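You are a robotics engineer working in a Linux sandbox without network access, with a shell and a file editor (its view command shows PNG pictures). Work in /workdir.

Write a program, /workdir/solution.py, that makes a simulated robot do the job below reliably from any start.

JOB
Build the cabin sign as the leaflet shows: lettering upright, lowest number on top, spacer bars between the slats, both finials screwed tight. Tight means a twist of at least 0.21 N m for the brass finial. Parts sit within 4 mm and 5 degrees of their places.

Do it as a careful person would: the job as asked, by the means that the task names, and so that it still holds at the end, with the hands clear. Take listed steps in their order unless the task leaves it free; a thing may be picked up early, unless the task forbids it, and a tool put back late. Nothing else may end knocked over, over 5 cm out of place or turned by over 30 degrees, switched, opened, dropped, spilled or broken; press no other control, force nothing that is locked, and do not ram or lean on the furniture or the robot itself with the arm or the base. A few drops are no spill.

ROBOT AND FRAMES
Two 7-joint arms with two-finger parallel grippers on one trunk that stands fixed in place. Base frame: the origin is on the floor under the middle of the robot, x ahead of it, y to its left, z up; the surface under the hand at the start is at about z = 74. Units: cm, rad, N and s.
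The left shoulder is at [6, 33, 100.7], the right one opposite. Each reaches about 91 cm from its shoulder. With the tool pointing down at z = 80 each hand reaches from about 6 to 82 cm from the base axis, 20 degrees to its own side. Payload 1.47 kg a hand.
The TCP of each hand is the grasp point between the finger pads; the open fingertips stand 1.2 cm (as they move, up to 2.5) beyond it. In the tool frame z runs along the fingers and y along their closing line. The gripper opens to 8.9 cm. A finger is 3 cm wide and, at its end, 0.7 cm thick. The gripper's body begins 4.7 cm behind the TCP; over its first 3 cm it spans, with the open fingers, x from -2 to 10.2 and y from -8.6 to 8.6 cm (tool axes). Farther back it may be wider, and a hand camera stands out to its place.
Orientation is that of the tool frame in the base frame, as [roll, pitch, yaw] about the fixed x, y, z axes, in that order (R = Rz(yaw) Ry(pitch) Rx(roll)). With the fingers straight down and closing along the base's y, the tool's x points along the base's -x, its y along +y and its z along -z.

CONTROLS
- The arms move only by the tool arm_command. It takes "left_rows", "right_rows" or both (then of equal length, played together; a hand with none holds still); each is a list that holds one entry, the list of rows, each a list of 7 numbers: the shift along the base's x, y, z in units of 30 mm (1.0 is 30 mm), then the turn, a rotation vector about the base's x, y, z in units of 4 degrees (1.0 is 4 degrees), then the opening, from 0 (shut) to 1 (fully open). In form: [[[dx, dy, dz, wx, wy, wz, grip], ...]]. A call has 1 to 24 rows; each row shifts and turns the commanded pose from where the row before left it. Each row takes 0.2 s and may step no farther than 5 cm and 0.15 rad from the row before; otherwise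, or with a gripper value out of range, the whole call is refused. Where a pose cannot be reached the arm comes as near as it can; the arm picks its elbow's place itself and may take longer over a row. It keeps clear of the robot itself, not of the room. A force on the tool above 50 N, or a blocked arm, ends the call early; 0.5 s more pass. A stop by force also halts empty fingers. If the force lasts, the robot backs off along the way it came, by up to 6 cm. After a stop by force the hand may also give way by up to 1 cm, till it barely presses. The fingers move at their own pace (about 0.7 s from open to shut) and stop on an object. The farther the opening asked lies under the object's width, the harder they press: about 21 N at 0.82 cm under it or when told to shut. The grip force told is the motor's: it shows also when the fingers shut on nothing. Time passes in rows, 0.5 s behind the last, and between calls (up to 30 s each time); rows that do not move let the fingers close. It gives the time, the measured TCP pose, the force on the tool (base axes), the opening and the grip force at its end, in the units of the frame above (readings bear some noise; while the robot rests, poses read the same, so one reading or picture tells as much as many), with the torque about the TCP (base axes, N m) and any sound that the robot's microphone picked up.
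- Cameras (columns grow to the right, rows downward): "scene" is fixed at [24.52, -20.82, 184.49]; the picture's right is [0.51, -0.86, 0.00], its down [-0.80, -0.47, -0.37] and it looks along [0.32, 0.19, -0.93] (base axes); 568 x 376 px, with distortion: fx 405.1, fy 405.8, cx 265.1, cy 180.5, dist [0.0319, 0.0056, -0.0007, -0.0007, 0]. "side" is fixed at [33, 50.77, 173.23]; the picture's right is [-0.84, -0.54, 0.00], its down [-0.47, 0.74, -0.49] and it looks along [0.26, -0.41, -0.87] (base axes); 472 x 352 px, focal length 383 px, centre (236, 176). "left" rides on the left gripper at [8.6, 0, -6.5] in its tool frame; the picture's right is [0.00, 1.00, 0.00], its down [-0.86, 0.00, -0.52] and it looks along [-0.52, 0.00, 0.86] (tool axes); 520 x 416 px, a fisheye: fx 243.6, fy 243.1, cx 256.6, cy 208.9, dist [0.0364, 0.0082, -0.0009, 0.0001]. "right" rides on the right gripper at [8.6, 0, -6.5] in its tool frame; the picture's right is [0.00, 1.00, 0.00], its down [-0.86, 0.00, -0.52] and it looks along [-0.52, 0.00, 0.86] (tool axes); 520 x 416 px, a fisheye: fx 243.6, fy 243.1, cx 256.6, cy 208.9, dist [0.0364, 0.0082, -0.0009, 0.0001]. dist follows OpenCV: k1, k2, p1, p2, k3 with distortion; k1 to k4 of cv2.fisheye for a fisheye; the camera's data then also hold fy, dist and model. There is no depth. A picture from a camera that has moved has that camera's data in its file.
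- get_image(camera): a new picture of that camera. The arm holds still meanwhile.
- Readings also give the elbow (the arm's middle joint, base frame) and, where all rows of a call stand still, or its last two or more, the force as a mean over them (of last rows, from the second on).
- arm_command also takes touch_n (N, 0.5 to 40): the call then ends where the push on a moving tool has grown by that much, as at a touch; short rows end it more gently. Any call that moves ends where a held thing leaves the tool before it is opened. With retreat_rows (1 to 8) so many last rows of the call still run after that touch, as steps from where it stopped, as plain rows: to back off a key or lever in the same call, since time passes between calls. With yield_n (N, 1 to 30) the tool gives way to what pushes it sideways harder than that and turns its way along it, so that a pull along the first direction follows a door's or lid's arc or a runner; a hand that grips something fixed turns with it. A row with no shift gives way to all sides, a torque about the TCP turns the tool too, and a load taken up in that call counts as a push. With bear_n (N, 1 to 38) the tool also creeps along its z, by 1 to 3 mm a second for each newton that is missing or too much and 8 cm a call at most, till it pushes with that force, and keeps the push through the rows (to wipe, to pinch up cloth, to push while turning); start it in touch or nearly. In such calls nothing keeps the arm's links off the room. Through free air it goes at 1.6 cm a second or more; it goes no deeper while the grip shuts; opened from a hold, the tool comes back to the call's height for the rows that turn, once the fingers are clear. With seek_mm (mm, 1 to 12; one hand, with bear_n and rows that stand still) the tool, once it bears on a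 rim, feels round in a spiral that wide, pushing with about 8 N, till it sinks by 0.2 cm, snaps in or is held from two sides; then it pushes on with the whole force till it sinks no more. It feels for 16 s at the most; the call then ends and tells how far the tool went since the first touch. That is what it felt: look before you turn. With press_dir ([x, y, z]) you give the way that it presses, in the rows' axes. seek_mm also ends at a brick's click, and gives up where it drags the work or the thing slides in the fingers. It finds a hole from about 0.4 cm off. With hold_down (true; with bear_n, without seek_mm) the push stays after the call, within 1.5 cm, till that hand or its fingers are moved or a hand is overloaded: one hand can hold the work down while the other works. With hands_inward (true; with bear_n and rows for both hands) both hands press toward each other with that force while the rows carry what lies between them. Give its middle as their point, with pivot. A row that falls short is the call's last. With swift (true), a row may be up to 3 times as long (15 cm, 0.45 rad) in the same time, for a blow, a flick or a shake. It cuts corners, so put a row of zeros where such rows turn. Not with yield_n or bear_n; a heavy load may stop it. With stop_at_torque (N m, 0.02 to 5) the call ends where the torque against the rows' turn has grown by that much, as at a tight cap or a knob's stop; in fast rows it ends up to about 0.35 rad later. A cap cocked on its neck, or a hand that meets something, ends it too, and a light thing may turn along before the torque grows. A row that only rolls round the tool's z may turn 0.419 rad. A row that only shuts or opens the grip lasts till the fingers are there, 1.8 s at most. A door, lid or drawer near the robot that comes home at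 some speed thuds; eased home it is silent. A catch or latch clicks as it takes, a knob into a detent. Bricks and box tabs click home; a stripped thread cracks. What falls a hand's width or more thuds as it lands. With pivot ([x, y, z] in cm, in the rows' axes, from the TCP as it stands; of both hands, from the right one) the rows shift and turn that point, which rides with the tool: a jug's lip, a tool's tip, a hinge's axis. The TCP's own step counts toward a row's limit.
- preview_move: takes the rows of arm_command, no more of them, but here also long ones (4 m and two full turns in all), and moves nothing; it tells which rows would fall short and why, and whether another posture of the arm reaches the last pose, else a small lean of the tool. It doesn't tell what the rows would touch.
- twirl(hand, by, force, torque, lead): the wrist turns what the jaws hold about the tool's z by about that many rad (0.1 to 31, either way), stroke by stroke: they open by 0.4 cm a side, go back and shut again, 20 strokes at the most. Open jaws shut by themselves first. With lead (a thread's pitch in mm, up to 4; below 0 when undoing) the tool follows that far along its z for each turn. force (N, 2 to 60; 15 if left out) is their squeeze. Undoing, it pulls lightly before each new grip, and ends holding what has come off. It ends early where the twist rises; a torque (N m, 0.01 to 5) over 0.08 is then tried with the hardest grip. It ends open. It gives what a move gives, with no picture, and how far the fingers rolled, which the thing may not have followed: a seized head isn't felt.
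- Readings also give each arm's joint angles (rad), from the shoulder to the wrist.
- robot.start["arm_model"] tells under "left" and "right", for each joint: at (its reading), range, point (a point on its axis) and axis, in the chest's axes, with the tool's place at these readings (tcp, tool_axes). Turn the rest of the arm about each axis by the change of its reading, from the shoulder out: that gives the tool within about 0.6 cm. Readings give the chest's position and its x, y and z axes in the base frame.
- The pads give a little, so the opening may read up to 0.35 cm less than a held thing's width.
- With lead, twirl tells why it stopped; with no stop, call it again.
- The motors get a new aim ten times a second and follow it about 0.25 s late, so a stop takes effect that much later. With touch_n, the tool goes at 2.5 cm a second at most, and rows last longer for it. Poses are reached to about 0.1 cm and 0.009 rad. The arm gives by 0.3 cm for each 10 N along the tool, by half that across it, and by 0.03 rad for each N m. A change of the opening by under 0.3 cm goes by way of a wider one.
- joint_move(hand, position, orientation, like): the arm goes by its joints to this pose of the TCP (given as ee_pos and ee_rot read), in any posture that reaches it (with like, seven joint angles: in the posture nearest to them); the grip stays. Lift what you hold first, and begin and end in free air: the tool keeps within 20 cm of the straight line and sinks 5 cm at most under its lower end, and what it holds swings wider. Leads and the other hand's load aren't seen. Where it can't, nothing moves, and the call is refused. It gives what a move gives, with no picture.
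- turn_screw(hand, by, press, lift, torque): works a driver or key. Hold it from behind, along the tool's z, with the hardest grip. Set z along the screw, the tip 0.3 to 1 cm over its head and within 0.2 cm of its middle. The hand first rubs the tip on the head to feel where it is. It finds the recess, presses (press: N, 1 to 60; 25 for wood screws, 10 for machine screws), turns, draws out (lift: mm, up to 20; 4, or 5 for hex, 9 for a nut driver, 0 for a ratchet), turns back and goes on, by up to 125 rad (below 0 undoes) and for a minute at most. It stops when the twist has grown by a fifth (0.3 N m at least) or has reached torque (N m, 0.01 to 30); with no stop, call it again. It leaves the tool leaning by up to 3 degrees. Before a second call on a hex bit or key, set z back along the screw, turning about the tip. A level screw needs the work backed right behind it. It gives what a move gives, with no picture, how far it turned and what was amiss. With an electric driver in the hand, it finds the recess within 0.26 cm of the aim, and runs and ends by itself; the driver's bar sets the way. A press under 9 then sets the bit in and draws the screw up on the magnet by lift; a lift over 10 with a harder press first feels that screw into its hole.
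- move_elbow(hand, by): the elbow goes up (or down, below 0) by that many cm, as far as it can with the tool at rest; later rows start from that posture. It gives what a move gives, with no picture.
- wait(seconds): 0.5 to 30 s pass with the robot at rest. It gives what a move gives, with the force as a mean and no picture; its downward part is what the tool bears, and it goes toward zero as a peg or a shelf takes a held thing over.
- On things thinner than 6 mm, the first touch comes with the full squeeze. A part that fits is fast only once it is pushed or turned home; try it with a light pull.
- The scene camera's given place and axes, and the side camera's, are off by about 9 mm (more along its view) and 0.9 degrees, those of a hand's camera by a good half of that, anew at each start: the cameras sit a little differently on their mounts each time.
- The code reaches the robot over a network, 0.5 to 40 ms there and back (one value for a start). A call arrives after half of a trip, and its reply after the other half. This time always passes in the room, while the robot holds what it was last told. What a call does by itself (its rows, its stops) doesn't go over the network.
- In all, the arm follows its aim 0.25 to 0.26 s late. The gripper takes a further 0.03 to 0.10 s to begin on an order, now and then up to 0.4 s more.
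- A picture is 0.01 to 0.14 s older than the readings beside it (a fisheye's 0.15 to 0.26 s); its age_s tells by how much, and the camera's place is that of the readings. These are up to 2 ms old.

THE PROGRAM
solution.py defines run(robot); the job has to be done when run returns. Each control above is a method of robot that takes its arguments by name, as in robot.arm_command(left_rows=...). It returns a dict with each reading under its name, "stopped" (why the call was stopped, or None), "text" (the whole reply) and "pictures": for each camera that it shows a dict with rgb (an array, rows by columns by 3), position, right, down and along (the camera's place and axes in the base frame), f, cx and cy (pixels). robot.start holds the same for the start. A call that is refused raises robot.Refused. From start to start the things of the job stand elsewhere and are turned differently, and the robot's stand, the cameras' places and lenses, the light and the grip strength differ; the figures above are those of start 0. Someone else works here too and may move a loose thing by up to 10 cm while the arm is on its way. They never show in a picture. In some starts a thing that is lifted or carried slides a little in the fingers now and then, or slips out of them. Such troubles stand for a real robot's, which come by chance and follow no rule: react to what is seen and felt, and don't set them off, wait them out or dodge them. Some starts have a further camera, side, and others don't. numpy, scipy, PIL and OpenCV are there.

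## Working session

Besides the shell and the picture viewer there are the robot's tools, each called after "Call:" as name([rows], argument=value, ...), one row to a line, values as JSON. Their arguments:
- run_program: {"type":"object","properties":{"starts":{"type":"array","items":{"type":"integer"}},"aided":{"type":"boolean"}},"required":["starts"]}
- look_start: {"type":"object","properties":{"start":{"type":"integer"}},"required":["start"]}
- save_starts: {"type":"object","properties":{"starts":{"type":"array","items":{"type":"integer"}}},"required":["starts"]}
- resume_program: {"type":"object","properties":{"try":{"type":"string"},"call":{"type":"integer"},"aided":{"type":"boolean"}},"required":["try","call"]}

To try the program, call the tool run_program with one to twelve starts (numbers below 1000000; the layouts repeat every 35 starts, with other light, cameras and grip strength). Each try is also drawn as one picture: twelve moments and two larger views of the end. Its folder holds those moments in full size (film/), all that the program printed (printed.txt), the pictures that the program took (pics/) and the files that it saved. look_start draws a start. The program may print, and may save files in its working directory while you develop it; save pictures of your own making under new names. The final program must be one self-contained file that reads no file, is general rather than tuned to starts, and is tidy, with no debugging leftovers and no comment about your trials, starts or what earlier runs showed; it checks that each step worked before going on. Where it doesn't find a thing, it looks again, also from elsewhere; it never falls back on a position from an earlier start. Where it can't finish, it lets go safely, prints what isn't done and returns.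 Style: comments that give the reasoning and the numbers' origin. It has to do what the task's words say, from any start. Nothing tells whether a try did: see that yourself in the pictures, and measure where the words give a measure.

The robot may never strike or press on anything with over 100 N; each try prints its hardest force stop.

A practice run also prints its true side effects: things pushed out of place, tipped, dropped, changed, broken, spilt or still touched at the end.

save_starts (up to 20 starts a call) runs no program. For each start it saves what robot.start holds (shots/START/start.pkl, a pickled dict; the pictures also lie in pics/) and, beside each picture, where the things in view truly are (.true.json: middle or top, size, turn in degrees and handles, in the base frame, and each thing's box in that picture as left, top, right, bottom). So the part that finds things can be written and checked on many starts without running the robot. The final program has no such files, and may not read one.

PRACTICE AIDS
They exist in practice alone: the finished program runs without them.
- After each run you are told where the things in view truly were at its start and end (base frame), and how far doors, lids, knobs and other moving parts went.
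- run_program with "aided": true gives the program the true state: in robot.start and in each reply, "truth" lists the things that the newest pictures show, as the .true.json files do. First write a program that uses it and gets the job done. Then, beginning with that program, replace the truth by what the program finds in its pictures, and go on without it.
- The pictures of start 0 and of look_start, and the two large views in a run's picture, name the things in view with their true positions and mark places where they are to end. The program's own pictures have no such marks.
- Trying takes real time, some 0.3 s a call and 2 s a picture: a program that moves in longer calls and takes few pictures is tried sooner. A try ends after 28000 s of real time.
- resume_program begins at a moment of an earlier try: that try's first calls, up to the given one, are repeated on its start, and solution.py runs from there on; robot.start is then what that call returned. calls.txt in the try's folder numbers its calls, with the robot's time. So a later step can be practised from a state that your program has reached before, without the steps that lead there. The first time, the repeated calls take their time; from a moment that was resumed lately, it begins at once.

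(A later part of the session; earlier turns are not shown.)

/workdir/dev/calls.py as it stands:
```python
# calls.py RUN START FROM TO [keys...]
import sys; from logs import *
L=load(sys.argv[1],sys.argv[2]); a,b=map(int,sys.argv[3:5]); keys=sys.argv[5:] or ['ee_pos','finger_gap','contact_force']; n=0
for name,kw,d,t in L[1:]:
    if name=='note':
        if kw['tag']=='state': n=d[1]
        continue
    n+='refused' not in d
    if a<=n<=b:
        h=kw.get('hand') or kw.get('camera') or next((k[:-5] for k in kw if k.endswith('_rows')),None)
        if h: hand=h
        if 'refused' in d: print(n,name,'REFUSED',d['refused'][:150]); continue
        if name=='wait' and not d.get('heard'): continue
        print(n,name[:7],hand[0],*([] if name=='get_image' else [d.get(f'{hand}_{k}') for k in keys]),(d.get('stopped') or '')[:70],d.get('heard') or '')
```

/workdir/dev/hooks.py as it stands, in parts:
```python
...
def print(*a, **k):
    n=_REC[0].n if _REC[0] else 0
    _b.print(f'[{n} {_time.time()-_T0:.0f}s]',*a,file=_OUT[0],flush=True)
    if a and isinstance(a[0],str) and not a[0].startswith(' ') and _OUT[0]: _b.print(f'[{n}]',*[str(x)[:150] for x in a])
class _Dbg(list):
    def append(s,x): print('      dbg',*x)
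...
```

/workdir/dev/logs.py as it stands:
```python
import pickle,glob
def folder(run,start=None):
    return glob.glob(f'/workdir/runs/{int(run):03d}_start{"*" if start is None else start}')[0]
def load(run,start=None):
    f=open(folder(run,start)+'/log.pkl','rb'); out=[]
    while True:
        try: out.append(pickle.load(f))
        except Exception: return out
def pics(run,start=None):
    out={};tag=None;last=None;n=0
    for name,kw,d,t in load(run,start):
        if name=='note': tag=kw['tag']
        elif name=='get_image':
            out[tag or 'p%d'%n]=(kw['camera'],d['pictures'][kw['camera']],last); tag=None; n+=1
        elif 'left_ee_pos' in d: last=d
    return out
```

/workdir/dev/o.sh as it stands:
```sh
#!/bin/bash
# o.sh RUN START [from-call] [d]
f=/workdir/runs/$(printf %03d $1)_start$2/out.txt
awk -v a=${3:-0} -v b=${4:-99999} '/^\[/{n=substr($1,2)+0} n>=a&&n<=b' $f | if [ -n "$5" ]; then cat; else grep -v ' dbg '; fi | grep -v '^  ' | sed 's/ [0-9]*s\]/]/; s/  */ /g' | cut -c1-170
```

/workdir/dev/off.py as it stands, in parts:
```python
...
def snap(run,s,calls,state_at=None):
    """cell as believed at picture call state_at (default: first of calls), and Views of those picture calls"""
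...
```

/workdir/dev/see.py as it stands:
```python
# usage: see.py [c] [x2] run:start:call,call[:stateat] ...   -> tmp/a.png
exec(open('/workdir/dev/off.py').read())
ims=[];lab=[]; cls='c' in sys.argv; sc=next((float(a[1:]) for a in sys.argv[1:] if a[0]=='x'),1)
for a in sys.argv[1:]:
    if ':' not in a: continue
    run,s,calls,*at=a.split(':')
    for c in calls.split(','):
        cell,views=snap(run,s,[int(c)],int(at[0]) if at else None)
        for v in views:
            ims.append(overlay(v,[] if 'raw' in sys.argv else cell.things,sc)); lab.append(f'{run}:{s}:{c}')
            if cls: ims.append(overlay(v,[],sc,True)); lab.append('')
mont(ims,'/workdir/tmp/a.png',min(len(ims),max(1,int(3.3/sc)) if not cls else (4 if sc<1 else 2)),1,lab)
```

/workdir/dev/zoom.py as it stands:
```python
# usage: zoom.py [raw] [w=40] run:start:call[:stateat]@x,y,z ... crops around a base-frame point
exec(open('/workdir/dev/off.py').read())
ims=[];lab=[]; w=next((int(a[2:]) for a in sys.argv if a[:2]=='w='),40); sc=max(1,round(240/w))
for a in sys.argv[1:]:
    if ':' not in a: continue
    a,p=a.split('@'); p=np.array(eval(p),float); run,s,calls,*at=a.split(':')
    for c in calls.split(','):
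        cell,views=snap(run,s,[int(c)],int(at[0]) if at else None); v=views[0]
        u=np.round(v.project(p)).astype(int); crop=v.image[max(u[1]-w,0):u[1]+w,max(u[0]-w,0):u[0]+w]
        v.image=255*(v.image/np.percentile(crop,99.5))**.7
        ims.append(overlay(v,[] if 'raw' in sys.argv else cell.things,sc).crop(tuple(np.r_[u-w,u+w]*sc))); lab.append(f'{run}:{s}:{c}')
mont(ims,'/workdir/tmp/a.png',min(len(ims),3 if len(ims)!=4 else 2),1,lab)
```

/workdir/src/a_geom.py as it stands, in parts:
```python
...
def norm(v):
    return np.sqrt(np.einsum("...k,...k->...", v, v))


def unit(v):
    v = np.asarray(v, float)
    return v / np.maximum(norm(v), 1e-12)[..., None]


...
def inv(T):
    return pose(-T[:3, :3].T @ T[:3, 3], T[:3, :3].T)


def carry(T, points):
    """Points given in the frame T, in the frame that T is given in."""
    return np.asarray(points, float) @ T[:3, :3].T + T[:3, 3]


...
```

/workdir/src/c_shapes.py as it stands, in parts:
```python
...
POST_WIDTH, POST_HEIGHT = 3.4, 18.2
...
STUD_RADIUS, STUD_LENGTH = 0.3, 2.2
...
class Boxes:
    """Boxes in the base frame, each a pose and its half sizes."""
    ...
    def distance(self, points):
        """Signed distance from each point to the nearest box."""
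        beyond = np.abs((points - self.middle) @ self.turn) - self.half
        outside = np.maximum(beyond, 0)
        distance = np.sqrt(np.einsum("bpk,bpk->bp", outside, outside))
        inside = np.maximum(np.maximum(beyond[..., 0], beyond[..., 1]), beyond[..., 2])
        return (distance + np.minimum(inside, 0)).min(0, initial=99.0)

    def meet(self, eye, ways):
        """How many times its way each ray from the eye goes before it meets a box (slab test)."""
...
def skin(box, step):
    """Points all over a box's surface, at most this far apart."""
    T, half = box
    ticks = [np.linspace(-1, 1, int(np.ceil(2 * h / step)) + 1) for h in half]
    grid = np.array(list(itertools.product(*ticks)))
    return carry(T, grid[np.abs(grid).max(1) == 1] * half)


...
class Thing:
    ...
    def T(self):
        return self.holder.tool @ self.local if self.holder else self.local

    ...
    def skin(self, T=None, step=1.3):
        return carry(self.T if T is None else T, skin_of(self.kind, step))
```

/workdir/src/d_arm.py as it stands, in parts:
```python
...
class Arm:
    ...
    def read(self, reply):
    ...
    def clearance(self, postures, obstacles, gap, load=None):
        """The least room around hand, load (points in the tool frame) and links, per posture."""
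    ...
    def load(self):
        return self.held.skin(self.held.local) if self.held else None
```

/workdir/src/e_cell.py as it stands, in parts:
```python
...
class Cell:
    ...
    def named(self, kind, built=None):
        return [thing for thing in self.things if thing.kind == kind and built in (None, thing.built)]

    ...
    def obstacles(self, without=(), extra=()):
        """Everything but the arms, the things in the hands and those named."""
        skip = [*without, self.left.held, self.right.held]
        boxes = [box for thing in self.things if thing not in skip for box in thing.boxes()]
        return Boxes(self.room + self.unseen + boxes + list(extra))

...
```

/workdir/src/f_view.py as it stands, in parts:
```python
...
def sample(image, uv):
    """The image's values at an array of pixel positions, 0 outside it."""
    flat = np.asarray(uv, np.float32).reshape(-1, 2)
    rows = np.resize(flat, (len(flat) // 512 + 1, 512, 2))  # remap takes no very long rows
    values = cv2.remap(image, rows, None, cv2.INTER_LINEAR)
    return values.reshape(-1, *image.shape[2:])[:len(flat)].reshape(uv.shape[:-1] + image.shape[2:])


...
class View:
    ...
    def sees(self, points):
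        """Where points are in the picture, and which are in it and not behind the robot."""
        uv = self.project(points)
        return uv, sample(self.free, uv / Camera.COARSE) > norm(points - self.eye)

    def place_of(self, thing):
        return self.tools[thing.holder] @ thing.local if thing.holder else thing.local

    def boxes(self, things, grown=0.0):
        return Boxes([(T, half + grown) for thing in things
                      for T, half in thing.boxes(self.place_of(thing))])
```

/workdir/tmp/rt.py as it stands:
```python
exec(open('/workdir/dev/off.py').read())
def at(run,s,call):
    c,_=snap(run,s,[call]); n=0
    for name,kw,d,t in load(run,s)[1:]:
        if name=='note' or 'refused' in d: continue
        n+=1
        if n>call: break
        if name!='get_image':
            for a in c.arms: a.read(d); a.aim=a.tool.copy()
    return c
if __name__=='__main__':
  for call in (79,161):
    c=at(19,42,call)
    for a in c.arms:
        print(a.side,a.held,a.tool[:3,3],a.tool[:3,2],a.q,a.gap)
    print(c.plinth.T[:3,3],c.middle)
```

View /workdir/tmp/a.png

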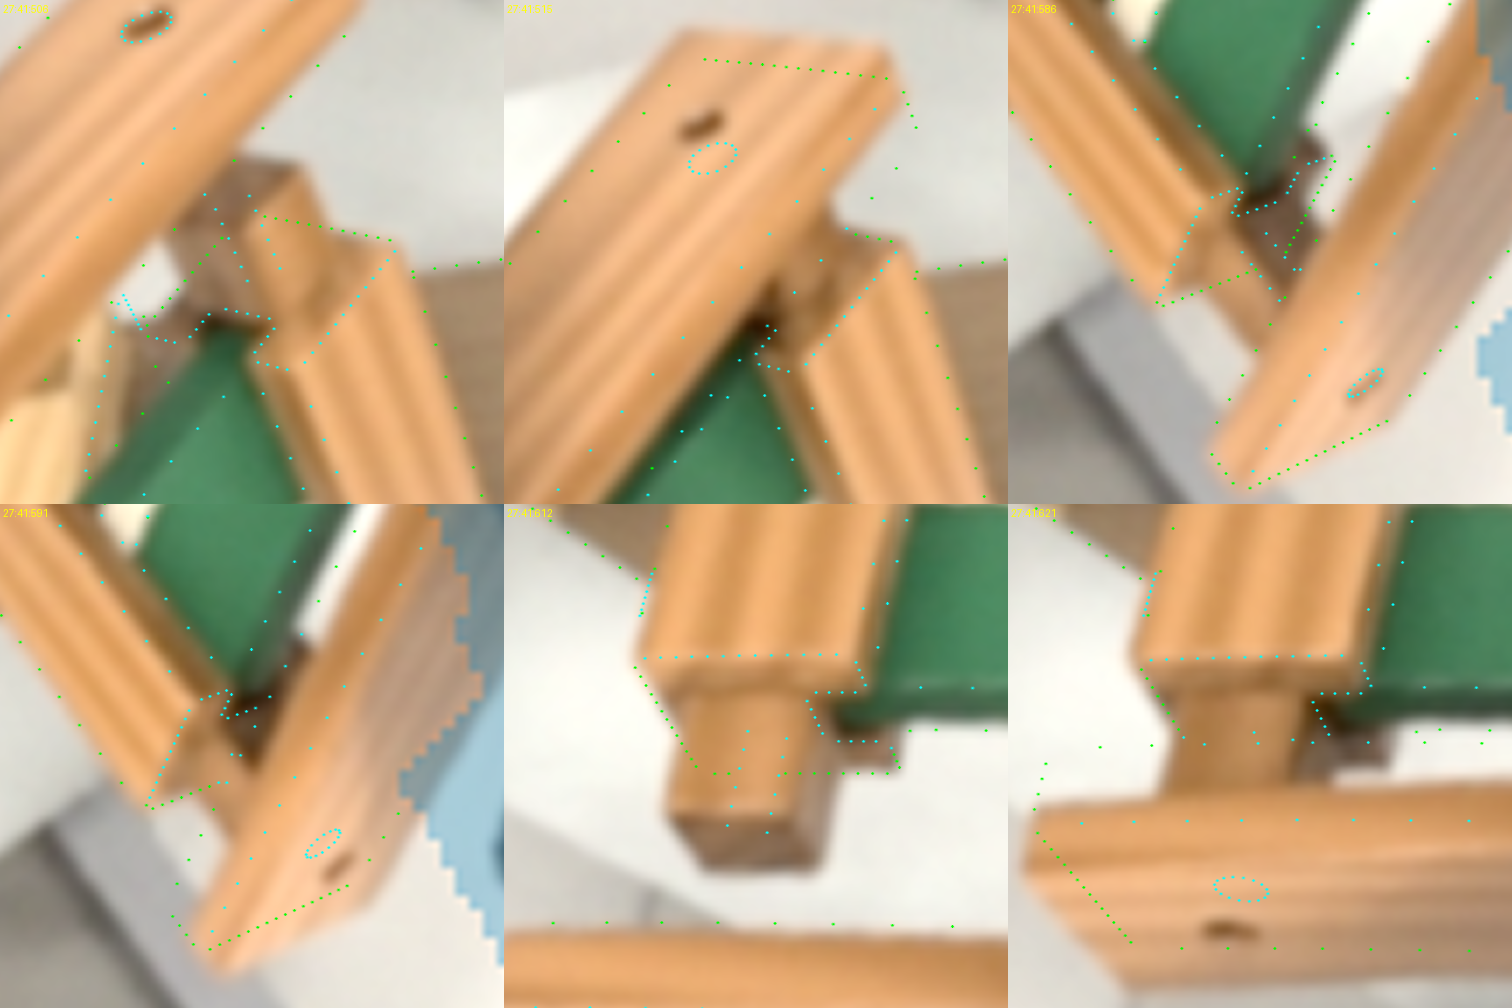

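```bash
cd /workdir && grep -n 'def ' src/h_find.py; sed -n '/^def track/,$p' src/h_find.py; dev/o.sh 27 41 0 200 d | grep -v 'dbg ->\|dbg pull\|dbg track plinth\|at 0.3' | grep -i 'post\|groove\|built\|stud\|ends' | cut -c1-130 | head -50
```

```text
17:    def __init__(self, kind, views, known):
29:    def __call__(self, points):
33:    def seeds(self, heights, allowed, radius):
50:def probes(kind):
62:def candidates(kind, hull, allowed, count):
101:def attitudes(kind, T):
103:    def turned(*vectors):
117:def colouring(thing, views):
124:def best_views(T, views, count=4):
129:def surface(thing):
137:def footing(thing, known):
144:def balanced(thing, known):
153:def laid_level(thing, known):
172:def trial(kind, T, views, known):
190:def find(kind, views, known, allowed, least=0.3):
211:def face_samples(view, thing, points, normal, known, image):
223:def groove_signs(post, views, known):
239:def lettering(kind):
253:def text_sense(slat, views, known):
271:def orient(thing, views, known):
293:def track(thing, views, known):
295:    def judged(T, reaches=(), handicap=0):
320:def spot_stud(stud, rail, views):
def track(thing, views, known):
    """Fits a thing anew from where it is believed to be. Returns whether it is there."""
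    def judged(T, reaches=(), handicap=0):
        """The evidence for a pose, the pose, and the mean marks of all edges and of the ends.
        Chance edges get marks of about 0.2."""
        thing.local = T
        if reaches:
            fit([thing], views, known, reaches)
        marks, _, at_end = edge_marks(thing, views, known)
        return ((marks - 0.2).sum() - handicap, thing.local, marks.sum() / (len(marks) + 4),
                (marks[at_end].sum() + 1) / (at_end.sum() + 2))

    before, evidence = thing.local, operator.itemgetter(0)
    best = judged(before, (4, 2.5, 1.5))
    DEBUG.append(("track", thing.kind, np.round([best[0], *best[2:]], 2)))
    if min(best[2:]) < 0.5:
        best = max(best, judged(before, (14, 9, 5, 2.5, 1.5), 3), key=evidence)
    if best[3] < 0.25 and not thing.built and thing.kind != "finial":
        # The sides of a bar fit just as well when it has been moved along its length.
        slid = max((judged(best[1] @ pose(s * thing.shape.long_axis), (4,))
                    for s in np.linspace(-10, 10, 26)), key=evidence)
        best = max(best, judged(slid[1], (2.5, 1.5), 6), key=evidence)
    DEBUG.append(("   ->", np.round([best[0], *best[2:]], 2), np.round(apart(before, best[1]), 3)))
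    thing.local = best[1] if best[2] > 0.3 else before
    return best[2] > 0.3


def spot_stud(stud, rail, views):
    """Moves a stud to where the pictures show a grey strip on the wood, near the rail's hole."""
    holes = carry(rail.T, [SPAN * X, -SPAN * X])
    holes[:, 2] = stud.T[2, 3]
    moves = np.mgrid[-0.8:0.8:21j, -0.8:0.8:21j, :1].reshape(3, -1).T
    tips, score = holes[norm(holes - stud.T[:3, 3]).argmin()] + moves, -2 * norm(moves)
    for view in views:
        side = 0.55 * unit(np.cross(Z, view.eye - stud.T[:3, 3]))
        for down, (aside, worth) in itertools.product((0.1, 0.6), ((0, 2), (side, -1), (-side, -1))):
            uv, shown = view.sees(tips + aside - down * Z)
            score += worth * sample(view.chance["steel"], uv) * (shown.mean() > 0.5)
    stud.local = pose(tips[score.argmax()])
[32] dbg post [0.3 0.79 0.55 0.79 0.55 0.79 0.3 ]
[32] dbg post [ 0.3 0.59 0.19 0.45 0.25 0.2 0.14 0.16 0.21 0.1 0.22 0.17 0.16 -0.08 -0.09 -0.04 -0.06 -0.05 -0.02 0.02 -0.1 0. -0.
[32] dbg post [ 0.55 0.22 0.17 0.18 0.18 0.22 0.12 0.59 0.21 0.59 0.28 0.24 0.17 -0.01 -0.05 -0.02 0.04 0.03 0.05 0.04 0.04 -0.02 
[32] dbg groove [ 0.69 0. -0.01 -0.08] [0.81 0. 1.16 0.12]
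[47] dbg groove [-0.02 0. 0. 0.43] [1.98 0. 0. 0.62]
[47] dbg groove [ 0.62 0. -0.01 -0.02] [0.96 0. 1.66 0.65]
[47] == checkpoint post
[95] dbg track post [30.26 0.53 0.38]
[106] dbg track post [45.66 0.5 0.47]
[106] dbg groove [ 0. 0. -0.11 0. ] [0. 0. 1.12 0. ]
[123] dbg track post [75.36 0.5 0.45]
[123] dbg groove [ 0. -0.09 -0.03 0. ] [0. 1.1 0.25 0. ]
[127] dbg track post [66.47 0.46 0.38]
[127] dbg groove [ 0. -0.07 -0.03 0. ] [0. 1.11 0.24 0. ]
[132] dbg track post [68.96 0.5 0.39]
[132] dbg groove [ 0. -0.07 -0.03 0. ] [0. 1.12 0.25 0. ]
[139] dbg track post [90.47 0.55 0.52]
[139] dbg groove [ 0. -0.06 -0.05 0. ] [0. 1.25 0.1 0. ]
[144] dbg groove [ 0.54 -0.05 -0.05 0. ] [0.37 1.43 0.1 0. ]
[144] built True [-0.08 -0.01 -0. ] [-0.15 -0.03 -0.43]
[144] == checkpoint post
[148] dbg track post [64.73 0.81 0.72]
[160] dbg track post [80.83 0.71 0.81]
[160] dbg groove [ 0. -0.06 0. 0. ] [0. 0.79 0. 0. ]
[175] dbg track post [100.57 0.65 0.61]
[175] dbg groove [ 0.86 -0.06 0. 0. ] [0.42 0.26 0. 0. ]
[179] dbg track post [105.4 0.66 0.64]
[179] dbg groove [ 0.82 -0.06 0. 0. ] [0.55 0.26 0. 0. ]
[184] dbg track post [95.2 0.66 0.65]
[184] dbg groove [ 0.82 -0.06 0. 0. ] [0.61 0.26 0. 0. ]
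[191] dbg track post [98.14 0.68 0.76]
[191] dbg groove [ 0.79 -0.05 0. 0. ] [0.74 0.05 0. 0. ]
[191] built True [-0.02 0.03 0. ] [ 0.19 0.07 -0.03]
```

```bash
cd /workdir && sed -n '101,291p' src/h_find.py; sed -n '/^def snap/,/^def /p' dev/off.py | head -30
```

```text
def attitudes(kind, T):
    """The ways in which a thing may lie along a candidate's line."""
    def turned(*vectors):
        return [T @ pose(turn=rot(np.multiply(vector, DEG))) for vector in vectors]

    if kind == "post":
        return [U @ pose(end * 0.5 * X, rot(end * 90 * DEG * Y))
                for U in turned(0 * X, 30 * X, 60 * X) for end in (-1, 1)]
    if kind == "finial":
        return [pose(T[:3, 3])] + [pose(T[:3, 3], axes(heading(k * np.pi / 4), Z)) for k in range(8)]
    if kind in SLATS:
        return turned(0 * X, 90 * X, 60 * X, 120 * X)
    return turned(*{"plinth": [0 * X], "spacer": [0 * X], "rail": [0 * X, 25 * X, -25 * X, 90 * X]}
                  .get(kind, [0 * Z, 180 * Z]))


def colouring(thing, views):
    """How well the tops of a board's pine pieces have their colour."""
    spots = carry(thing.T, [middle + half * (0, y, 1) for middle, half, _ in thing.shape.boxes[1:]
                            for y in np.linspace(-0.9, 0.9, 13)])
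    return np.mean([sample(view.chance["pine"], view.project(spots)) for view in views])


def best_views(T, views, count=4):
    spots = carry(T, 6 * CORNERS)
    return sorted(views, key=lambda view: -view.sees(spots)[1].mean() / norm(view.eye - T[:3, 3]))[:count]


def surface(thing):
    """Points all over a thing, but for the tenon of a post that stands in a mortise."""
    points = skin_of(thing.kind, 0.6)
    if thing.kind == "post" and thing.T[2, 2] > 0.95:
        points = points[points[:, 2] > -POST_HEIGHT / 2 - 0.1]
    return carry(thing.T, points)


def footing(thing, known):
    """The gap between a thing and what is nearest to it; below 0 it has sunk in."""
    points = surface(thing)
    boxes = Boxes([box for other in known for box in other.boxes()])
    return min(points[:, 2].min() - TABLE_Z, boxes.distance(points).min())


def balanced(thing, known):
    """Whether a level thing is borne on all sides of its middle."""
    points = surface(thing)
    gaps = Boxes([box for other in known for box in other.boxes()]).distance(points)
    borne = (np.minimum(gaps, points[:, 2] - TABLE_Z) < 0.1) & (points[:, 2] < points[:, 2].min() + 0.1)
    feet = carry(inv(thing.T), points[borne])[:, np.abs(thing.T[2, :3]) < 0.5]
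    return (feet > -0.3).any(0).all() and (feet < 0.3).any(0).all()


def laid_level(thing, known):
    """A copy of a thing that rests level on the nearest surface that can bear it, or None."""
    R = thing.T[:3, :3]
    k = np.abs(R[2]).argmax()
    tilt = np.cross(R[:, k] * np.sign(R[2, k]), Z)
    if norm(tilt) > 0.45 or (thing.kind == "finial" and R[2, 2] < 0.7):
        return None
    copy = Thing(thing.kind, pose(thing.T[:3, 3], rot(unit(tilt) * np.arcsin(norm(tilt))) @ R))
    copy.level, start, bottom = True, copy.T, surface(copy)[:, 2].min()
    tops = {round(T[2, 3] + np.abs(T[2, :3]) @ half, 2) for other in known
            for T, half in other.boxes() if other.level and thing.kind not in HEAVY}
    for top in sorted({TABLE_Z, *tops}, key=lambda z: abs(z - bottom)):
        copy.local = shifted(start, (top - bottom) * Z)
        if thing.kind in HEAVY or (abs(top - bottom) < 1.5 and footing(copy, known) > -0.2
                                   and balanced(copy, known)):
            return copy
    return None


def trial(kind, T, views, known):
    """Fits a thing from a first guess, freely and resting level. Returns the better outcome:
    its merit and the thing."""
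    thing, outcomes = Thing(kind, T), []
    if kind not in HEAVY:
        fit([thing], views, known, (7, 4, 2.5))
        gap = footing(thing, known)
        # Things neither sink nor hover, and seldom lean.
        doubt = 0.08 + 0.5 * max(-0.3 - gap, 0) + 0.1 * np.clip(gap - 0.3, 0, 1)
        outcomes.append((support(thing, views, known) - doubt, thing))
    thing = laid_level(thing, known)
    if thing:
        fit([thing], views, known, (7, 4, 2.5) if kind in HEAVY else (4, 2.5))
        pine = colouring(thing, views) / 2 if kind in COVERED else 0
        outcomes.append((support(thing, views, known) + pine, thing))
    return max(outcomes, key=operator.itemgetter(0))


def find(kind, views, known, allowed, least=0.3):
    """The best supported thing of a kind among the places allowed, or None."""
    tried = [(least, None)]
    for T in candidates(kind, Hull(kind, views, known), allowed, 4):
        tried += [trial(kind, U, best_views(T, views), known) for U in attitudes(kind, T)]
        merit, thing = max(tried, key=operator.itemgetter(0))
        if merit > 0.6:
            break
    # A fit may have caught on a wrong edge; it is shaken a few times unless it is plainly right.
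    for _ in range(14):
        merit, thing = max(tried, key=operator.itemgetter(0))
        if thing is None or merit > 0.72:
            break
        half = thing.shape.half
        shake = RANDOM.normal(0, np.r_[0.4 + 0.1 * half, 1.0 / norm(half * (1 - np.eye(3)))])
        shake *= stiffness(thing) < 1e3
        tried.append(trial(kind, thing.T @ pose(shake[:3], rot(shake[3:])), best_views(thing.T, views), known))
    DEBUG.append((kind, np.round([m for m, _ in tried], 2)))
    return max(tried, key=operator.itemgetter(0))[1]


def face_samples(view, thing, points, normal, known, image):
    """An image's values at points on one face of a thing, and for each a weight: 0 where it is
    hidden, and the more the more squarely and closely the face is seen."""
    T = view.place_of(thing)
    spots = carry(T, points + 0.05 * normal).reshape(-1, 3)
    uv, shown = view.sees(spots)
    shown &= view.boxes({thing, *known}).meet(view.eye, spots - view.eye) > 1
    facing = np.maximum(unit(view.eye - spots) @ T[:3, :3] @ normal - 0.3, 0)
    weight = shown * facing * 40 / np.maximum(norm(view.eye - spots), 20)
    return sample(image, uv).reshape(points.shape[:-1]), weight.reshape(points.shape[:-1])


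def groove_signs(post, views, known):
    """For the post's four faces: how much darker the middle strip is than the two beside it
    (as a logarithm), and how well the face has been seen."""
    darker, seen = np.zeros(4), np.zeros(4)
    strips = np.array([-1.3, -1.0, -0.45, -0.15, 0.15, 0.45, 1.0, 1.3])
    points = np.array([[(POST_WIDTH / 2, y, z) for y in strips] for z in np.linspace(-8, 8, 17)])
    for view, k in itertools.product(views, range(4)):
        turn = rot(k * 90 * DEG * Z)
        light, weight = face_samples(view, post, points @ turn.T, turn[:, 0], known, view.brightness)
        weight = weight.min(1) / len(points)
        darker[k] += weight @ (np.minimum(light[:, :2].mean(1), light[:, 6:].mean(1)) - light[:, 2:6].mean(1))
        seen[k] += weight.sum()
    return darker / (seen + 0.01), seen


@functools.lru_cache(None)
def lettering(kind):
    """About how the middle 22 by 3 cm of a slat's face look, at 10 pixels to the cm."""
    face = np.zeros((31, 221), np.float32)
    number, name, name_to = SLATS[kind]
    for word, *ends in ((number, NUMBER_FROM, NUMBER_TO), (name, NAME_FROM, name_to)):
        ink = np.zeros((100, 500), np.uint8)
        cv2.putText(ink, word, (10, 80), cv2.FONT_HERSHEY_TRIPLEX, 2, 255, 4)
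        x, y, width, height = cv2.boundingRect(ink)
        left, right = (round(110 + 10 * end) for end in ends)
        face[3:26, left:right] = cv2.resize(ink[y:y + height, x:x + width], (right - left, 23),
                                            interpolation=cv2.INTER_AREA)
    return blur(face, 1.5) - blur(face, 12)


def text_sense(slat, views, known):
    """How much better a slat's faces correlate with its lettering upright than upside down.
    That is 0.2 to 0.5 the one way or the other wherever enough of a face shows."""
    z, x = np.mgrid[1.5:-1.5:31j, -11:11:221j]
    points, text = np.dstack([x, np.full_like(x, -SLAT[1] / 2), z]), lettering(slat.kind)
    better = seen = 0.0
    for view, side in itertools.product(views, (1, -1)):
        light, weight = face_samples(view, slat, points * [side, side, 1], -side * Y, known, view.brightness)
        if (weight[5:25] > 0).mean() > 0.4:
            light = np.clip(light - blur(light * weight, 12) / (blur(weight, 12) + 1e-6), -1, 1)
            upright, upturned = (cv2.matchTemplate(np.float32(light * weight), way[3:-3, 6:-6], cv2.TM_CCORR).max()
                                 for way in (text, np.flip(text)))
            scale = np.sqrt((light ** 2 * weight).sum() * (text ** 2 * weight).sum()) + 1e-6
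            better += weight.mean() * (upright - upturned) / scale
            seen += weight.mean()
    return better / (seen + 0.03)


def orient(thing, views, known):
    """Settles what an outline leaves open: a post's grooved face and a slat's upper edge.
    Returns whether the pictures show it. Grooves measure 0.14 or more, plain faces under 0.03."""
    if thing.kind == "post":
        darker, seen = groove_signs(thing, views, known)
        evidence = (darker - 0.08) * np.minimum(seen, 0.2)
        thing.grooves = np.where(seen > 0.1, evidence, thing.grooves * thing.sure)
        if not thing.sure or evidence.max() > max(evidence[0], 0) + 0.008 or evidence[0] < -0.008:
            face = (evidence + 0.1 * thing.grooves).argmax()
            thing.local = thing.local @ pose(turn=rot(face * 90 * DEG * Z))
            thing.grooves = np.roll(thing.grooves, -face)
        DEBUG.append(("groove", darker, seen))
        return evidence.max() > 0.008 or (evidence < -0.008).sum() == 3
    if thing.kind in SLATS:
        sense = text_sense(thing, views, known)
        DEBUG.append(("text", sense))
        if sense < (-0.25 if thing.sure else -0.12):
            thing.local = thing.local @ pose(turn=rot(np.pi * X))
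        return abs(sense) > 0.12
    return True

def snap(run,s,calls,state_at=None):
    """cell as believed at picture call state_at (default: first of calls), and Views of those picture calls"""
    L=load(run,s)
    class R: start=L[0][2]
    cell=Builder(R); views=[]; n=0; truth={}
    notes={d[0]:d for name,kw,d,t in L if name=='note' and kw['tag']=='look'}
    calls=[max(k for k in notes if k<=c) for c in calls]
    _,things,fixes,bias=notes[max(k for k in notes if k<=state_at) if state_at else min(calls)]
    for a,f,b in zip(cell.arms,fixes,bias): a.camera.fix,a.camera.offset,a.sightings=(f[0],f[1],list(f[2])) if len(f)==3 else (np.array(f),np.eye(4),[]); a.bias=np.array(b)
    for name,kw,d,t in L[1:]:
        if name=='note':
            if kw['tag']=='state': n=d[1]
            continue
        if 'refused' in d: continue
        n+=1
        if n>max(calls): break
        if name=='get_image':
            if n in calls:
                views.append(View(getattr(cell,kw['camera']),d['pictures'][kw['camera']])); views[-1].n=n; views[-1].truth=d.get('truth')
        else:
            for a in cell.arms: a.read(d)
    for kind,T,h,level,sure,built in things:
        t=Thing(kind,np.array(T)); t.level,t.sure,t.built=level,sure,built
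        if h: t.holder=getattr(cell,h); t.holder.held=t
        cell.things.append(t)
    if things: cell.furnish(cell.named('slat board')[0].T,cell.named('spacer board')[0].T); cell.unseen=[]
    return cell,views
```

```bash
cd /workdir/dev && export OMP_NUM_THREADS=1; python calls.py 27 41 0 46 | grep get_ima | awk '{printf "%s%s ",$1,$3}'; cat > ../tmp/t5.py <<'E'
exec(open('/workdir/tmp/rt.py').read().split("if __name")[0])
ns=[d[0] for n,kw,d,t in load(27,41) if n=='note' and kw['tag']=='look' and d[0]<47]
c,views=snap(27,41,ns,50)
p=min(c.named('post'),key=lambda p:p.T[0,3])
print(p.T)
print([(n,round(float(norm(v.eye-[42.5,-4.9,95])))) for n,v in zip(ns,views) if v.sees(np.array([[42.5,-4.9,95.]]))[1][0]])
E
python ../tmp/t5.py
```

```text
4l 7l 11r 14l 17l 20l 23l 26r 29r 32r 35r 39r 44l [[ 0.08 -1.    0.   42.48]
 [-1.   -0.08 -0.   -4.92]
 [ 0.   -0.   -1.   85.3 ]
 [ 0.    0.    0.    1.  ]]
[(4, 34), (11, 33), (44, 41)]
```

```bash
cd /workdir/dev && export OMP_NUM_THREADS=1; cat off.py | sed -n 1,12p | cut -c1-200; cat > ../tmp/t6.py <<'E'
exec(open('/workdir/tmp/rt.py').read().split("if __name")[0])
import glob,re
def tenon_signs(post, views, known):
    wooden=[o for o in {post,*known} if o.shape.colour in ("wood","board")]
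    ring=np.array([(x,y,z) for x in (-0.75,0.75) for y in (-0.75,0.75) for z in (0.7,1.3,1.9)])+POST_HEIGHT/2*Z
    wood,seen=np.zeros(2),np.zeros(2)
    for view,k in itertools.product(views,range(2)):
        T=view.place_of(post)
        spots=carry(T,ring*[1,1,2*k-1])
        uv,shown=view.sees(spots)
        rays=spots-view.eye
        others=[o for o in known if o is not post]
        shown&=view.boxes(others).meet(view.eye,rays)>1
        shown&=view.boxes([o for o in wooden if o is not post]).meet(view.eye,rays)>99
        shown&=Boxes([(T,post.shape.half+0.15)]).meet(view.eye,rays)>99
        shown&=np.abs((unit(np.cross(rays,T[:3,2]))*(spots-T[:3,3])).sum(1))>0.5
        wood[k]+=sample(view.chance["wood"],uv)[shown].sum(); seen[k]+=shown.sum()
    return wood/(seen+1e-6),seen
for f in sorted(glob.glob('/workdir/runs/027_start*')):
    r,s=map(int,re.findall(r'(\d+)_start(\d+)',f)[0])
    L=load(r,s)
    looks=[d[0] for n,kw,d,t in L if n=='note' and kw['tag']=='look']
    ck=[d[1] for n,kw,d,t in L if n=='note' and kw['tag']=='ck'][0]
    c,views=snap(r,s,[n for n in looks if n<=ck],min(n for n in looks if n>ck))
    out=[]
    for p in c.named('post'):
        w,n=tenon_signs(p,views,c.things); out.append('%.2f(%d)/%.2f(%d)'%(w[0],n[0],w[1],n[1]))
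    out.append('|')
    for m in [int(l.split()[0][1:]) for l in open(f+'/out.txt') if ' built True' in l][:2]:
        c,views=snap(r,s,[n for n in looks if n<=m][-2:],min(n for n in looks if n>m))
        for p in c.named('post',built=True):
            if min(norm(v.eye-p.T[:3,3]) for v in views)<24:
                w,n=tenon_signs(p,views,c.things); out.append('%.2f(%d)'%(w[1],n[1]))
        out.append(';')
    print(s,*out,flush=True)
E
python ../tmp/t6.py; sed -n '/^class View/,$p' ../src/f_view.py | head -90 | grep -n -A6 'def boxes\|def sees\|def place_of'
```

```text
# offline helpers: rebuild Views from a log
import sys,glob,time,pickle; sys.path.insert(0,'/workdir/dev')
for f in sorted(glob.glob('/workdir/src/*.py')): exec(compile(open(f).read(),f,'exec'))
from logs import *; from mont import *
from PIL import Image
np.set_printoptions(precision=2,suppress=True,linewidth=200)
DEBUG=[]
import os
if os.path.exists('/workdir/tmp/a.png'): os.remove('/workdir/tmp/a.png')
KIND={'sign plinth':'plinth','top rail':'rail','spacer bar':'spacer','brass finial':'finial','slat board':'slat board','spacer board':'spacer board','grooved post':'post'}
def kind_of(t): return KIND.get(t['name'],t['name'].split()[0] if 'name slat' in t['name'] else None)
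def replay(run,s=None,only=None):
103 0.66(50)/0.01(33) 0.67(34)/0.01(26) | 0.00(12) ; 0.00(0) 0.00(2) ;
110 0.85(22)/0.00(48) 0.80(39)/0.00(36) | 0.02(14) ; 0.00(0) 0.00(0) ;
113 0.73(37)/0.00(28) 0.82(56)/0.00(66) | 0.12(6) ; 0.00(8) 0.03(3) ;
37 0.81(71)/0.02(33) 0.77(39)/0.00(46) | 0.00(10) ; 0.00(0) 0.00(0) ;
39 0.67(51)/0.01(17) 0.99(14)/0.01(44) | 0.03(8) ; 0.25(12) 0.01(3) ;
41 0.79(22)/0.00(29) 0.00(8)/0.26(16) | 0.92(13) ; 0.00(3) 0.00(0) ;
46 0.76(32)/0.01(22) 0.75(52)/0.00(17) | 0.01(6) ; 0.00(3) 0.00(1) ;
47 0.92(30)/0.01(31) 0.86(24)/0.01(42) | 0.00(4) ; 0.03(2) 0.00(0) ;
49 0.69(24)/0.04(34) 0.77(21)/0.00(60) | 0.00(10) ; 0.01(8) 0.02(3) ;
50 0.83(33)/0.00(45) 0.76(44)/0.01(33) | 0.00(11) ; 0.00(0) 0.09(2) ;
53 0.79(16)/0.00(24) 0.99(35)/0.00(42) | 0.00(6) ; 0.00(0) 0.02(10) ;
93 0.81(53)/0.01(57) 0.87(43)/0.00(49) | 0.01(10) ; 0.00(7) 0.00(0) ;
69:    def sees(self, points):
70-        """Where points are in the picture, and which are in it and not behind the robot."""
71-        uv = self.project(points)
72-        return uv, sample(self.free, uv / Camera.COARSE) > norm(points - self.eye)
73-
74:    def place_of(self, thing):
75-        return self.tools[thing.holder] @ thing.local if thing.holder else thing.local
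76-
77:    def boxes(self, things, grown=0.0):
78-        return Boxes([(T, half + grown) for thing in things
79-                      for T, half in thing.boxes(self.place_of(thing))])
```

```bash
cd /workdir && dev/o.sh 27 50 352 520 | grep -v 'at 0.3' | cut -c1-140 | awk 'NR<=22 || /built|checkpoint|review|where|sticks/'; dev/o.sh 27 41 338 343 d | cut -c1-100 | tail -7;  dev/o.sh 27 50 483 483 d | cut -c1-100
```

```text
[355] off [-0.02 0.07 4.09] [0.02 0.07 4.49] turn [-0.07 0.97 -0.07] hold [2.83 0.03 4.31] mouths [ 56.77 -12.16] [57.57 11.38]
[359] off [-0.03 0.09 0.6 ] [-0.01 0.09 0.54] turn [-0.1 -0.12 -0.05] hold [2.74 0.03 4.31] mouths [ 56.78 -12.17] [57.58 11.37]
[361] entered [-0.02 -0.02 -0.63] [-0.03 -0.02 -0.67] [0.1 0. 0.7] [-0.01 -0.01 0.02]
[364] off [ 0. -0.03 -0.57] [-0.01 -0.03 -0.66] turn [-0.11 -0.23 0.03] hold [2.74 0.03 4.31] mouths [ 56.75 -12.16] [57.58 11.37]
[365] seat [ 0.1 -0.9 0.9] [0.21 0.01 0.06] [ 0.08 -0. 1.01]
[368] off [ 0.07 0. -8.81] [ 0.09 0. -8.78] turn [ 0.21 0.08 -0.04] hold [2.74 0.07 4.35] mouths [ 56.75 -12.18] [57.52 11.39]
[370] seat [ 0.2 -1. 0.9] [ 0.13 -0.01 0.04] [-0.05 0. 1.05]
[373] off [-0.04 -0.03 -8.81] [-0.02 -0.03 -8.7 ] turn [-0.13 0.26 -0.03] hold [2.75 0.03 4.34] mouths [ 56.73 -12.18] [57.51 11.39]
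[375] seat [ 0.6 -0.4 1.4] [ 0.09 -0.02 -0.02] [ 0.05 -0.06 1.05]
[378] off [ 0.07 0. -8.74] [ 0.01 0. -8.71] turn [-0.2 0.07 0.14] hold [2.74 0.04 4.35] mouths [ 56.76 -12.18] [57.51 11.39]
[380] seat [-0.5 0.7 1.2] [ 0.12 -0.01 0.06] [-0.03 0.01 1.08]
[383] off [ 0.05 0.02 -8.67] [ 0.01 0.02 -8.69] turn [ 0.21 -0.06 0.1 ] hold [2.73 0.05 4.36] mouths [ 56.75 -12.18] [57.5 11.4]
[385] seat [1.2 0.1 0.7] [ 0.11 -0.05 -0.05] [-0.01 -0.03 1.03]
[388] off [-0.02 -0.01 -8.82] [-0.04 -0.01 -8.74] turn [-0.14 0.18 0.03] hold [2.74 0.04 4.36] mouths [ 56.74 -12.18] [57.51 11.39]
[389] the spacer sticks on its way down
[403] review plinth [57.11 -0.41 75.8 ] True lost
[403] == checkpoint spacer
[411] off [ 0.05 -0.09 4.32] [ 0.01 -0.09 4.38] turn [0.12 0.15 0.08] hold [2.76 0.04 4.36] mouths [ 56.8 -12.19] [57.6 11.47]
[415] off [-0.17 -0.04 0.65] [ 0.03 -0.05 0.57] turn [-0.2 -0.2 -0.5] hold [2.75 0.04 4.39] mouths [ 56.81 -12.19] [57.57 11.46]
[417] entered [ 0.02 -0.03 -0.81] [ 0.03 -0.03 -0.73] [-0.4 0. -0.5] [ 0.03 -0.02 0.02]
[420] off [ 0.03 -0.03 -0.73] [ 0.04 -0.03 -0.75] turn [ 0.1 -0.04 -0.03] hold [2.77 0.04 4.39] mouths [ 56.81 -12.22] [57.56 11.45]
[421] seat [ 1. -0.2 1.4] [ 0.12 0.03 -0.02] [ 0.01 -0.11 1.02]
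[445] the spacer sticks on its way down
[458] review plinth [57.06 -0.38 75.8 ] True lost
[458] == checkpoint spacer
[483] the post is not where it was
[496] review plinth [57.13 -0.38 75.8 ] True lost
[496] == checkpoint spacer
[343] dbg track spacer [56.46 0.74 0.65]
[343] dbg -> [56.46 0.74 0.65] [0.03 0.02]
[343] dbg track post [58.05 0.58 0.64]
[343] dbg -> [58.05 0.58 0.64] [0.05 0. ]
[343] dbg track post [6.14 0.25 0.19]
[343] dbg -> [6.64 0.28 0.21] [0.12 0. ]
[343] the post is not where it was
[483] dbg track spacer [63.07 0.77 0.5 ]
[483] dbg -> [63.07 0.77 0.5 ] [0.06 0.01]
[483] dbg track post [76.51 0.6 0.72]
[483] dbg -> [76.51 0.6 0.72] [0.11 0. ]
[483] dbg track post [0.8 0.2 0.32]
[483] dbg -> [1.96 0.25 0.27] [0.23 0.01]
[483] the post is not where it was
```

```bash
cd /workdir && dev/o.sh 27 50 325 355 d | grep -v 'dbg ->' | cut -c1-140 | tail -8; dev/o.sh 27 50 458 560 | grep -v 'at 0.3' | cut -c1-140 | head -24; cd dev; export OMP_NUM_THREADS=1; python calls.py 27 50 336 353 | cut -c1-100; python see.py c 27:50:367,368
```

```text
[348] dbg track spacer [1.69 0.21 0.16]
[348] dbg track post [53.71 0.5 0.54]
[348] dbg track post [71.61 0.6 0.71]
[348] off [ 0.09 1.3 -2.25] [ 0.04 -0.45 6.62] turn [ 0.06 22.21 -0.01] hold [2.94 0.02 4.3 ] mouths [ 56.79 -12.1 ] [57.59 11.35]
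[355] dbg track spacer [61.78 0.67 0.83]
[355] dbg track post [85.64 0.64 0.73]
[355] dbg track post [73.49 0.64 0.69]
[355] off [-0.02 0.07 4.09] [0.02 0.07 4.49] turn [-0.07 0.97 -0.07] hold [2.83 0.03 4.31] mouths [ 56.77 -12.16] [57.57 11.38]
[458] review plinth [57.06 -0.38 75.8 ] True lost
[458] == checkpoint spacer
[465] off [0.05 0.08 3.7 ] [0.1 0.06 4.76] turn [ 0.02 2.57 -0.13] hold [2.64 0.03 4.5 ] mouths [ 56.8 -12.14] [57.5 11.35]
[469] off [-0.01 -0.06 0.55] [-0.09 -0.05 0.59] turn [0.08 0.1 0.21] hold [2.74 0.03 4.56] mouths [ 56.8 -12.11] [57.5 11.35]
[471] entered [ 0.08 -0.05 -0.66] [-0.03 -0.05 -0.66] [-0.4 -0.9 0. ] [ 0.01 -0.01 0. ]
[474] off [ 0.02 -0.07 -0.72] [ 0. -0.07 -0.59] turn [0.07 0.32 0.05] hold [2.76 0.04 4.57] mouths [ 56.81 -12.13] [57.47 11.35]
[475] seat [ 0.3 -0.7 1.2] [ 0.1 0.05 -0.01] [ 0.1 -0.07 1.45]
[478] off [ 0.02 -0.24 -8.43] [ 0.12 -0.24 -8.24] turn [ 0.05 0.46 -0.24] hold [2.79 0.06 4.54] mouths [ 56.79 -12.13] [57.44 11.69]
[480] seat [ 1. -0.8 0.1] [ 0.12 -0.04 -0.04] [-0.04 0.02 1.63]
[483] the post is not where it was
[496] review plinth [57.13 -0.38 75.8 ] True lost
[496] == checkpoint spacer
[522] off [-0.03 0.35 4.82] [0.07 0.3 3.31] turn [0.22 3.64 0.24] hold [3.46 0. 2.41] mouths [ 56.81 -12.14] [57.56 11.51]
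[526] off [-0.14 0. 0.54] [-0.2 0. 0.58] turn [-0.13 -0.09 -0.15] hold [3.45 0. 2.44] mouths [ 56.86 -12.14] [57.57 11.52]
[528] entered [ 0.08 0.05 -0.77] [ 0.01 0.05 -0.76] [-0.4 -0.2 -1. ] [ 0. -0.03 -0.02]
[531] off [ 0.08 -0.01 -0.77] [ 0.03 -0. -0.72] turn [-0.12 -0.12 -0.13] hold [3.42 0.01 2.44] mouths [ 56.85 -12.12] [57.53 11.51]
[533] seat [0. 0.9 1.6] [-0.01 0.02 -0.06] [ 0.08 0.01 -0.03]
[538] built True [ 0.07 0.02 -0.07] [ 0. 0.12 -0.03]
[538] == checkpoint black
[555] off [ 0.01 -0.08 4.45] [-0.01 -0.08 4.36] turn [ 0.31 -0.21 0.03] hold [0.01 0.02 2.14] mouths [ 56.79 -12.11] [57.55 11.52]
[559] off [-0.11 0.12 0.83] [-0.08 0.12 0.67] turn [-0.21 -0.38 -0.09] hold [0.14 0.02 2.1 ] mouths [ 56.85 -12.13] [57.59 11.52]
336 arm_com l [49.24, 31.92, 78.2] 3.03 [0.2, -1.6, 0.0]  
337 arm_com l [49.23, 31.93, 78.19] 1.2 [0.6, 0.5, -0.2]  
338 arm_com l [49.21, 31.92, 85.26] 1.2 [0.0, -0.5, 0.1]  
339 joint_m r [29.87, -48.01, 113.93] 2.43 [-0.8, 0.1, 0.7]  
340 joint_m l [57.48, 18.24, 103.98] 1.2 [-0.5, 0.5, -0.2]  
341 joint_m l [57.39, 2.71, 102.81] 1.2 [-0.2, 0.0, -1.0]  
342 joint_m r [45.85, -41.19, 111.17] 2.43 [1.0, -0.1, 0.1]  
343 joint_m r [40.95, -4.86, 103.92] 2.43 [0.2, 0.2, -0.2]  
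344 arm_com r [40.99, -4.88, 103.94] 8.88 [0.5, 0.3, -0.3]  
346 get_ima l  
348 get_ima r  
349 joint_m l [57.16, 3.09, 109.85] 1.2 [0.5, -0.4, 0.1]  
350 joint_m l [57.38, 3.91, 103.64] 1.2 [0.6, 0.1, -0.1]  
351 joint_m r [42.83, -3.99, 107.43] 8.88 [0.7, -0.4, -0.3]  
353 get_ima l  
```

View /workdir/tmp/a.png

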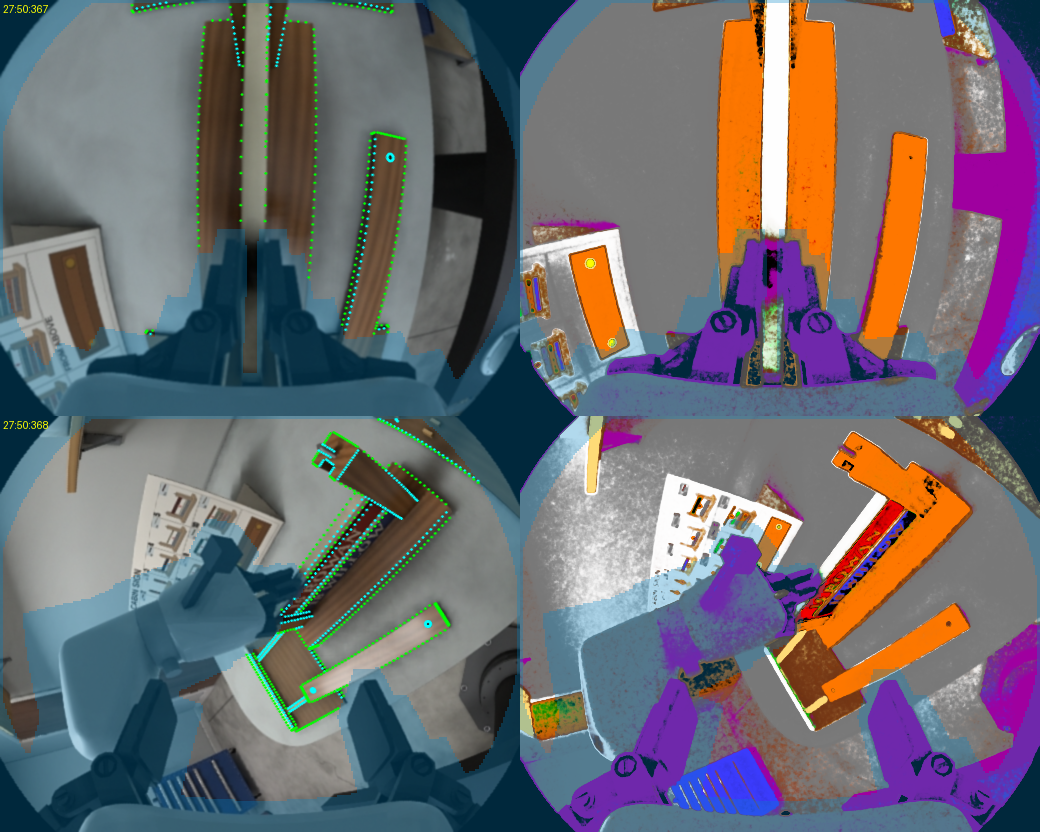

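```bash
cd /workdir && cat > tmp/t7.py <<'E'
exec(open('/workdir/tmp/rt.py').read().split("if __name")[0])
for n in (368,478,483):
    c=at(27,50,n); a=c.left
    print(n,a.clearance(a.q,c.obstacles(),a.gap))
    for p in c.named('post'):
        tip=carry(p.T,(POST_HEIGHT/2+STUD_LENGTH)*Z); pts=p.skin(step=.4); d=Boxes(a.boxes()).distance(pts)
        print('  tip in tool',carry(inv(a.tool),tip),'nearest',d.min(),carry(inv(a.tool),pts[d.argmin()]))
E
export OMP_NUM_THREADS=1; python tmp/t7.py
```

```text
368 [0.68]
  tip in tool [18.72  0.26 -0.2 ] nearest 9.36703084267244 [16.28  1.94  1.16]
  tip in tool [ -5.19  -0.04 -10.26] nearest 1.1913869538641206 [ -4.99  -0.25 -10.18]
478 [0.19]
  tip in tool [18.68  0.17  1.09] nearest 10.210080721013792 [16.18  1.85  2.34]
  tip in tool [ -4.71   0.04 -10.01] nearest 0.7212836738780111 [-4.52 -0.16 -9.92]
483 [0.2]
  tip in tool [18.84  0.11  1.59] nearest 10.674091917952614 [16.33  1.78  2.8 ]
  tip in tool [ -4.69   0.01 -10.  ] nearest 0.700863747438649 [-4.49 -0.2  -9.91]
```

```bash
cd /workdir/dev && export OMP_NUM_THREADS=1; python zoom.py raw w=80 27:50:364,368,420,424,474,478@57.6,12.6,98
```

```text
(no output)
```

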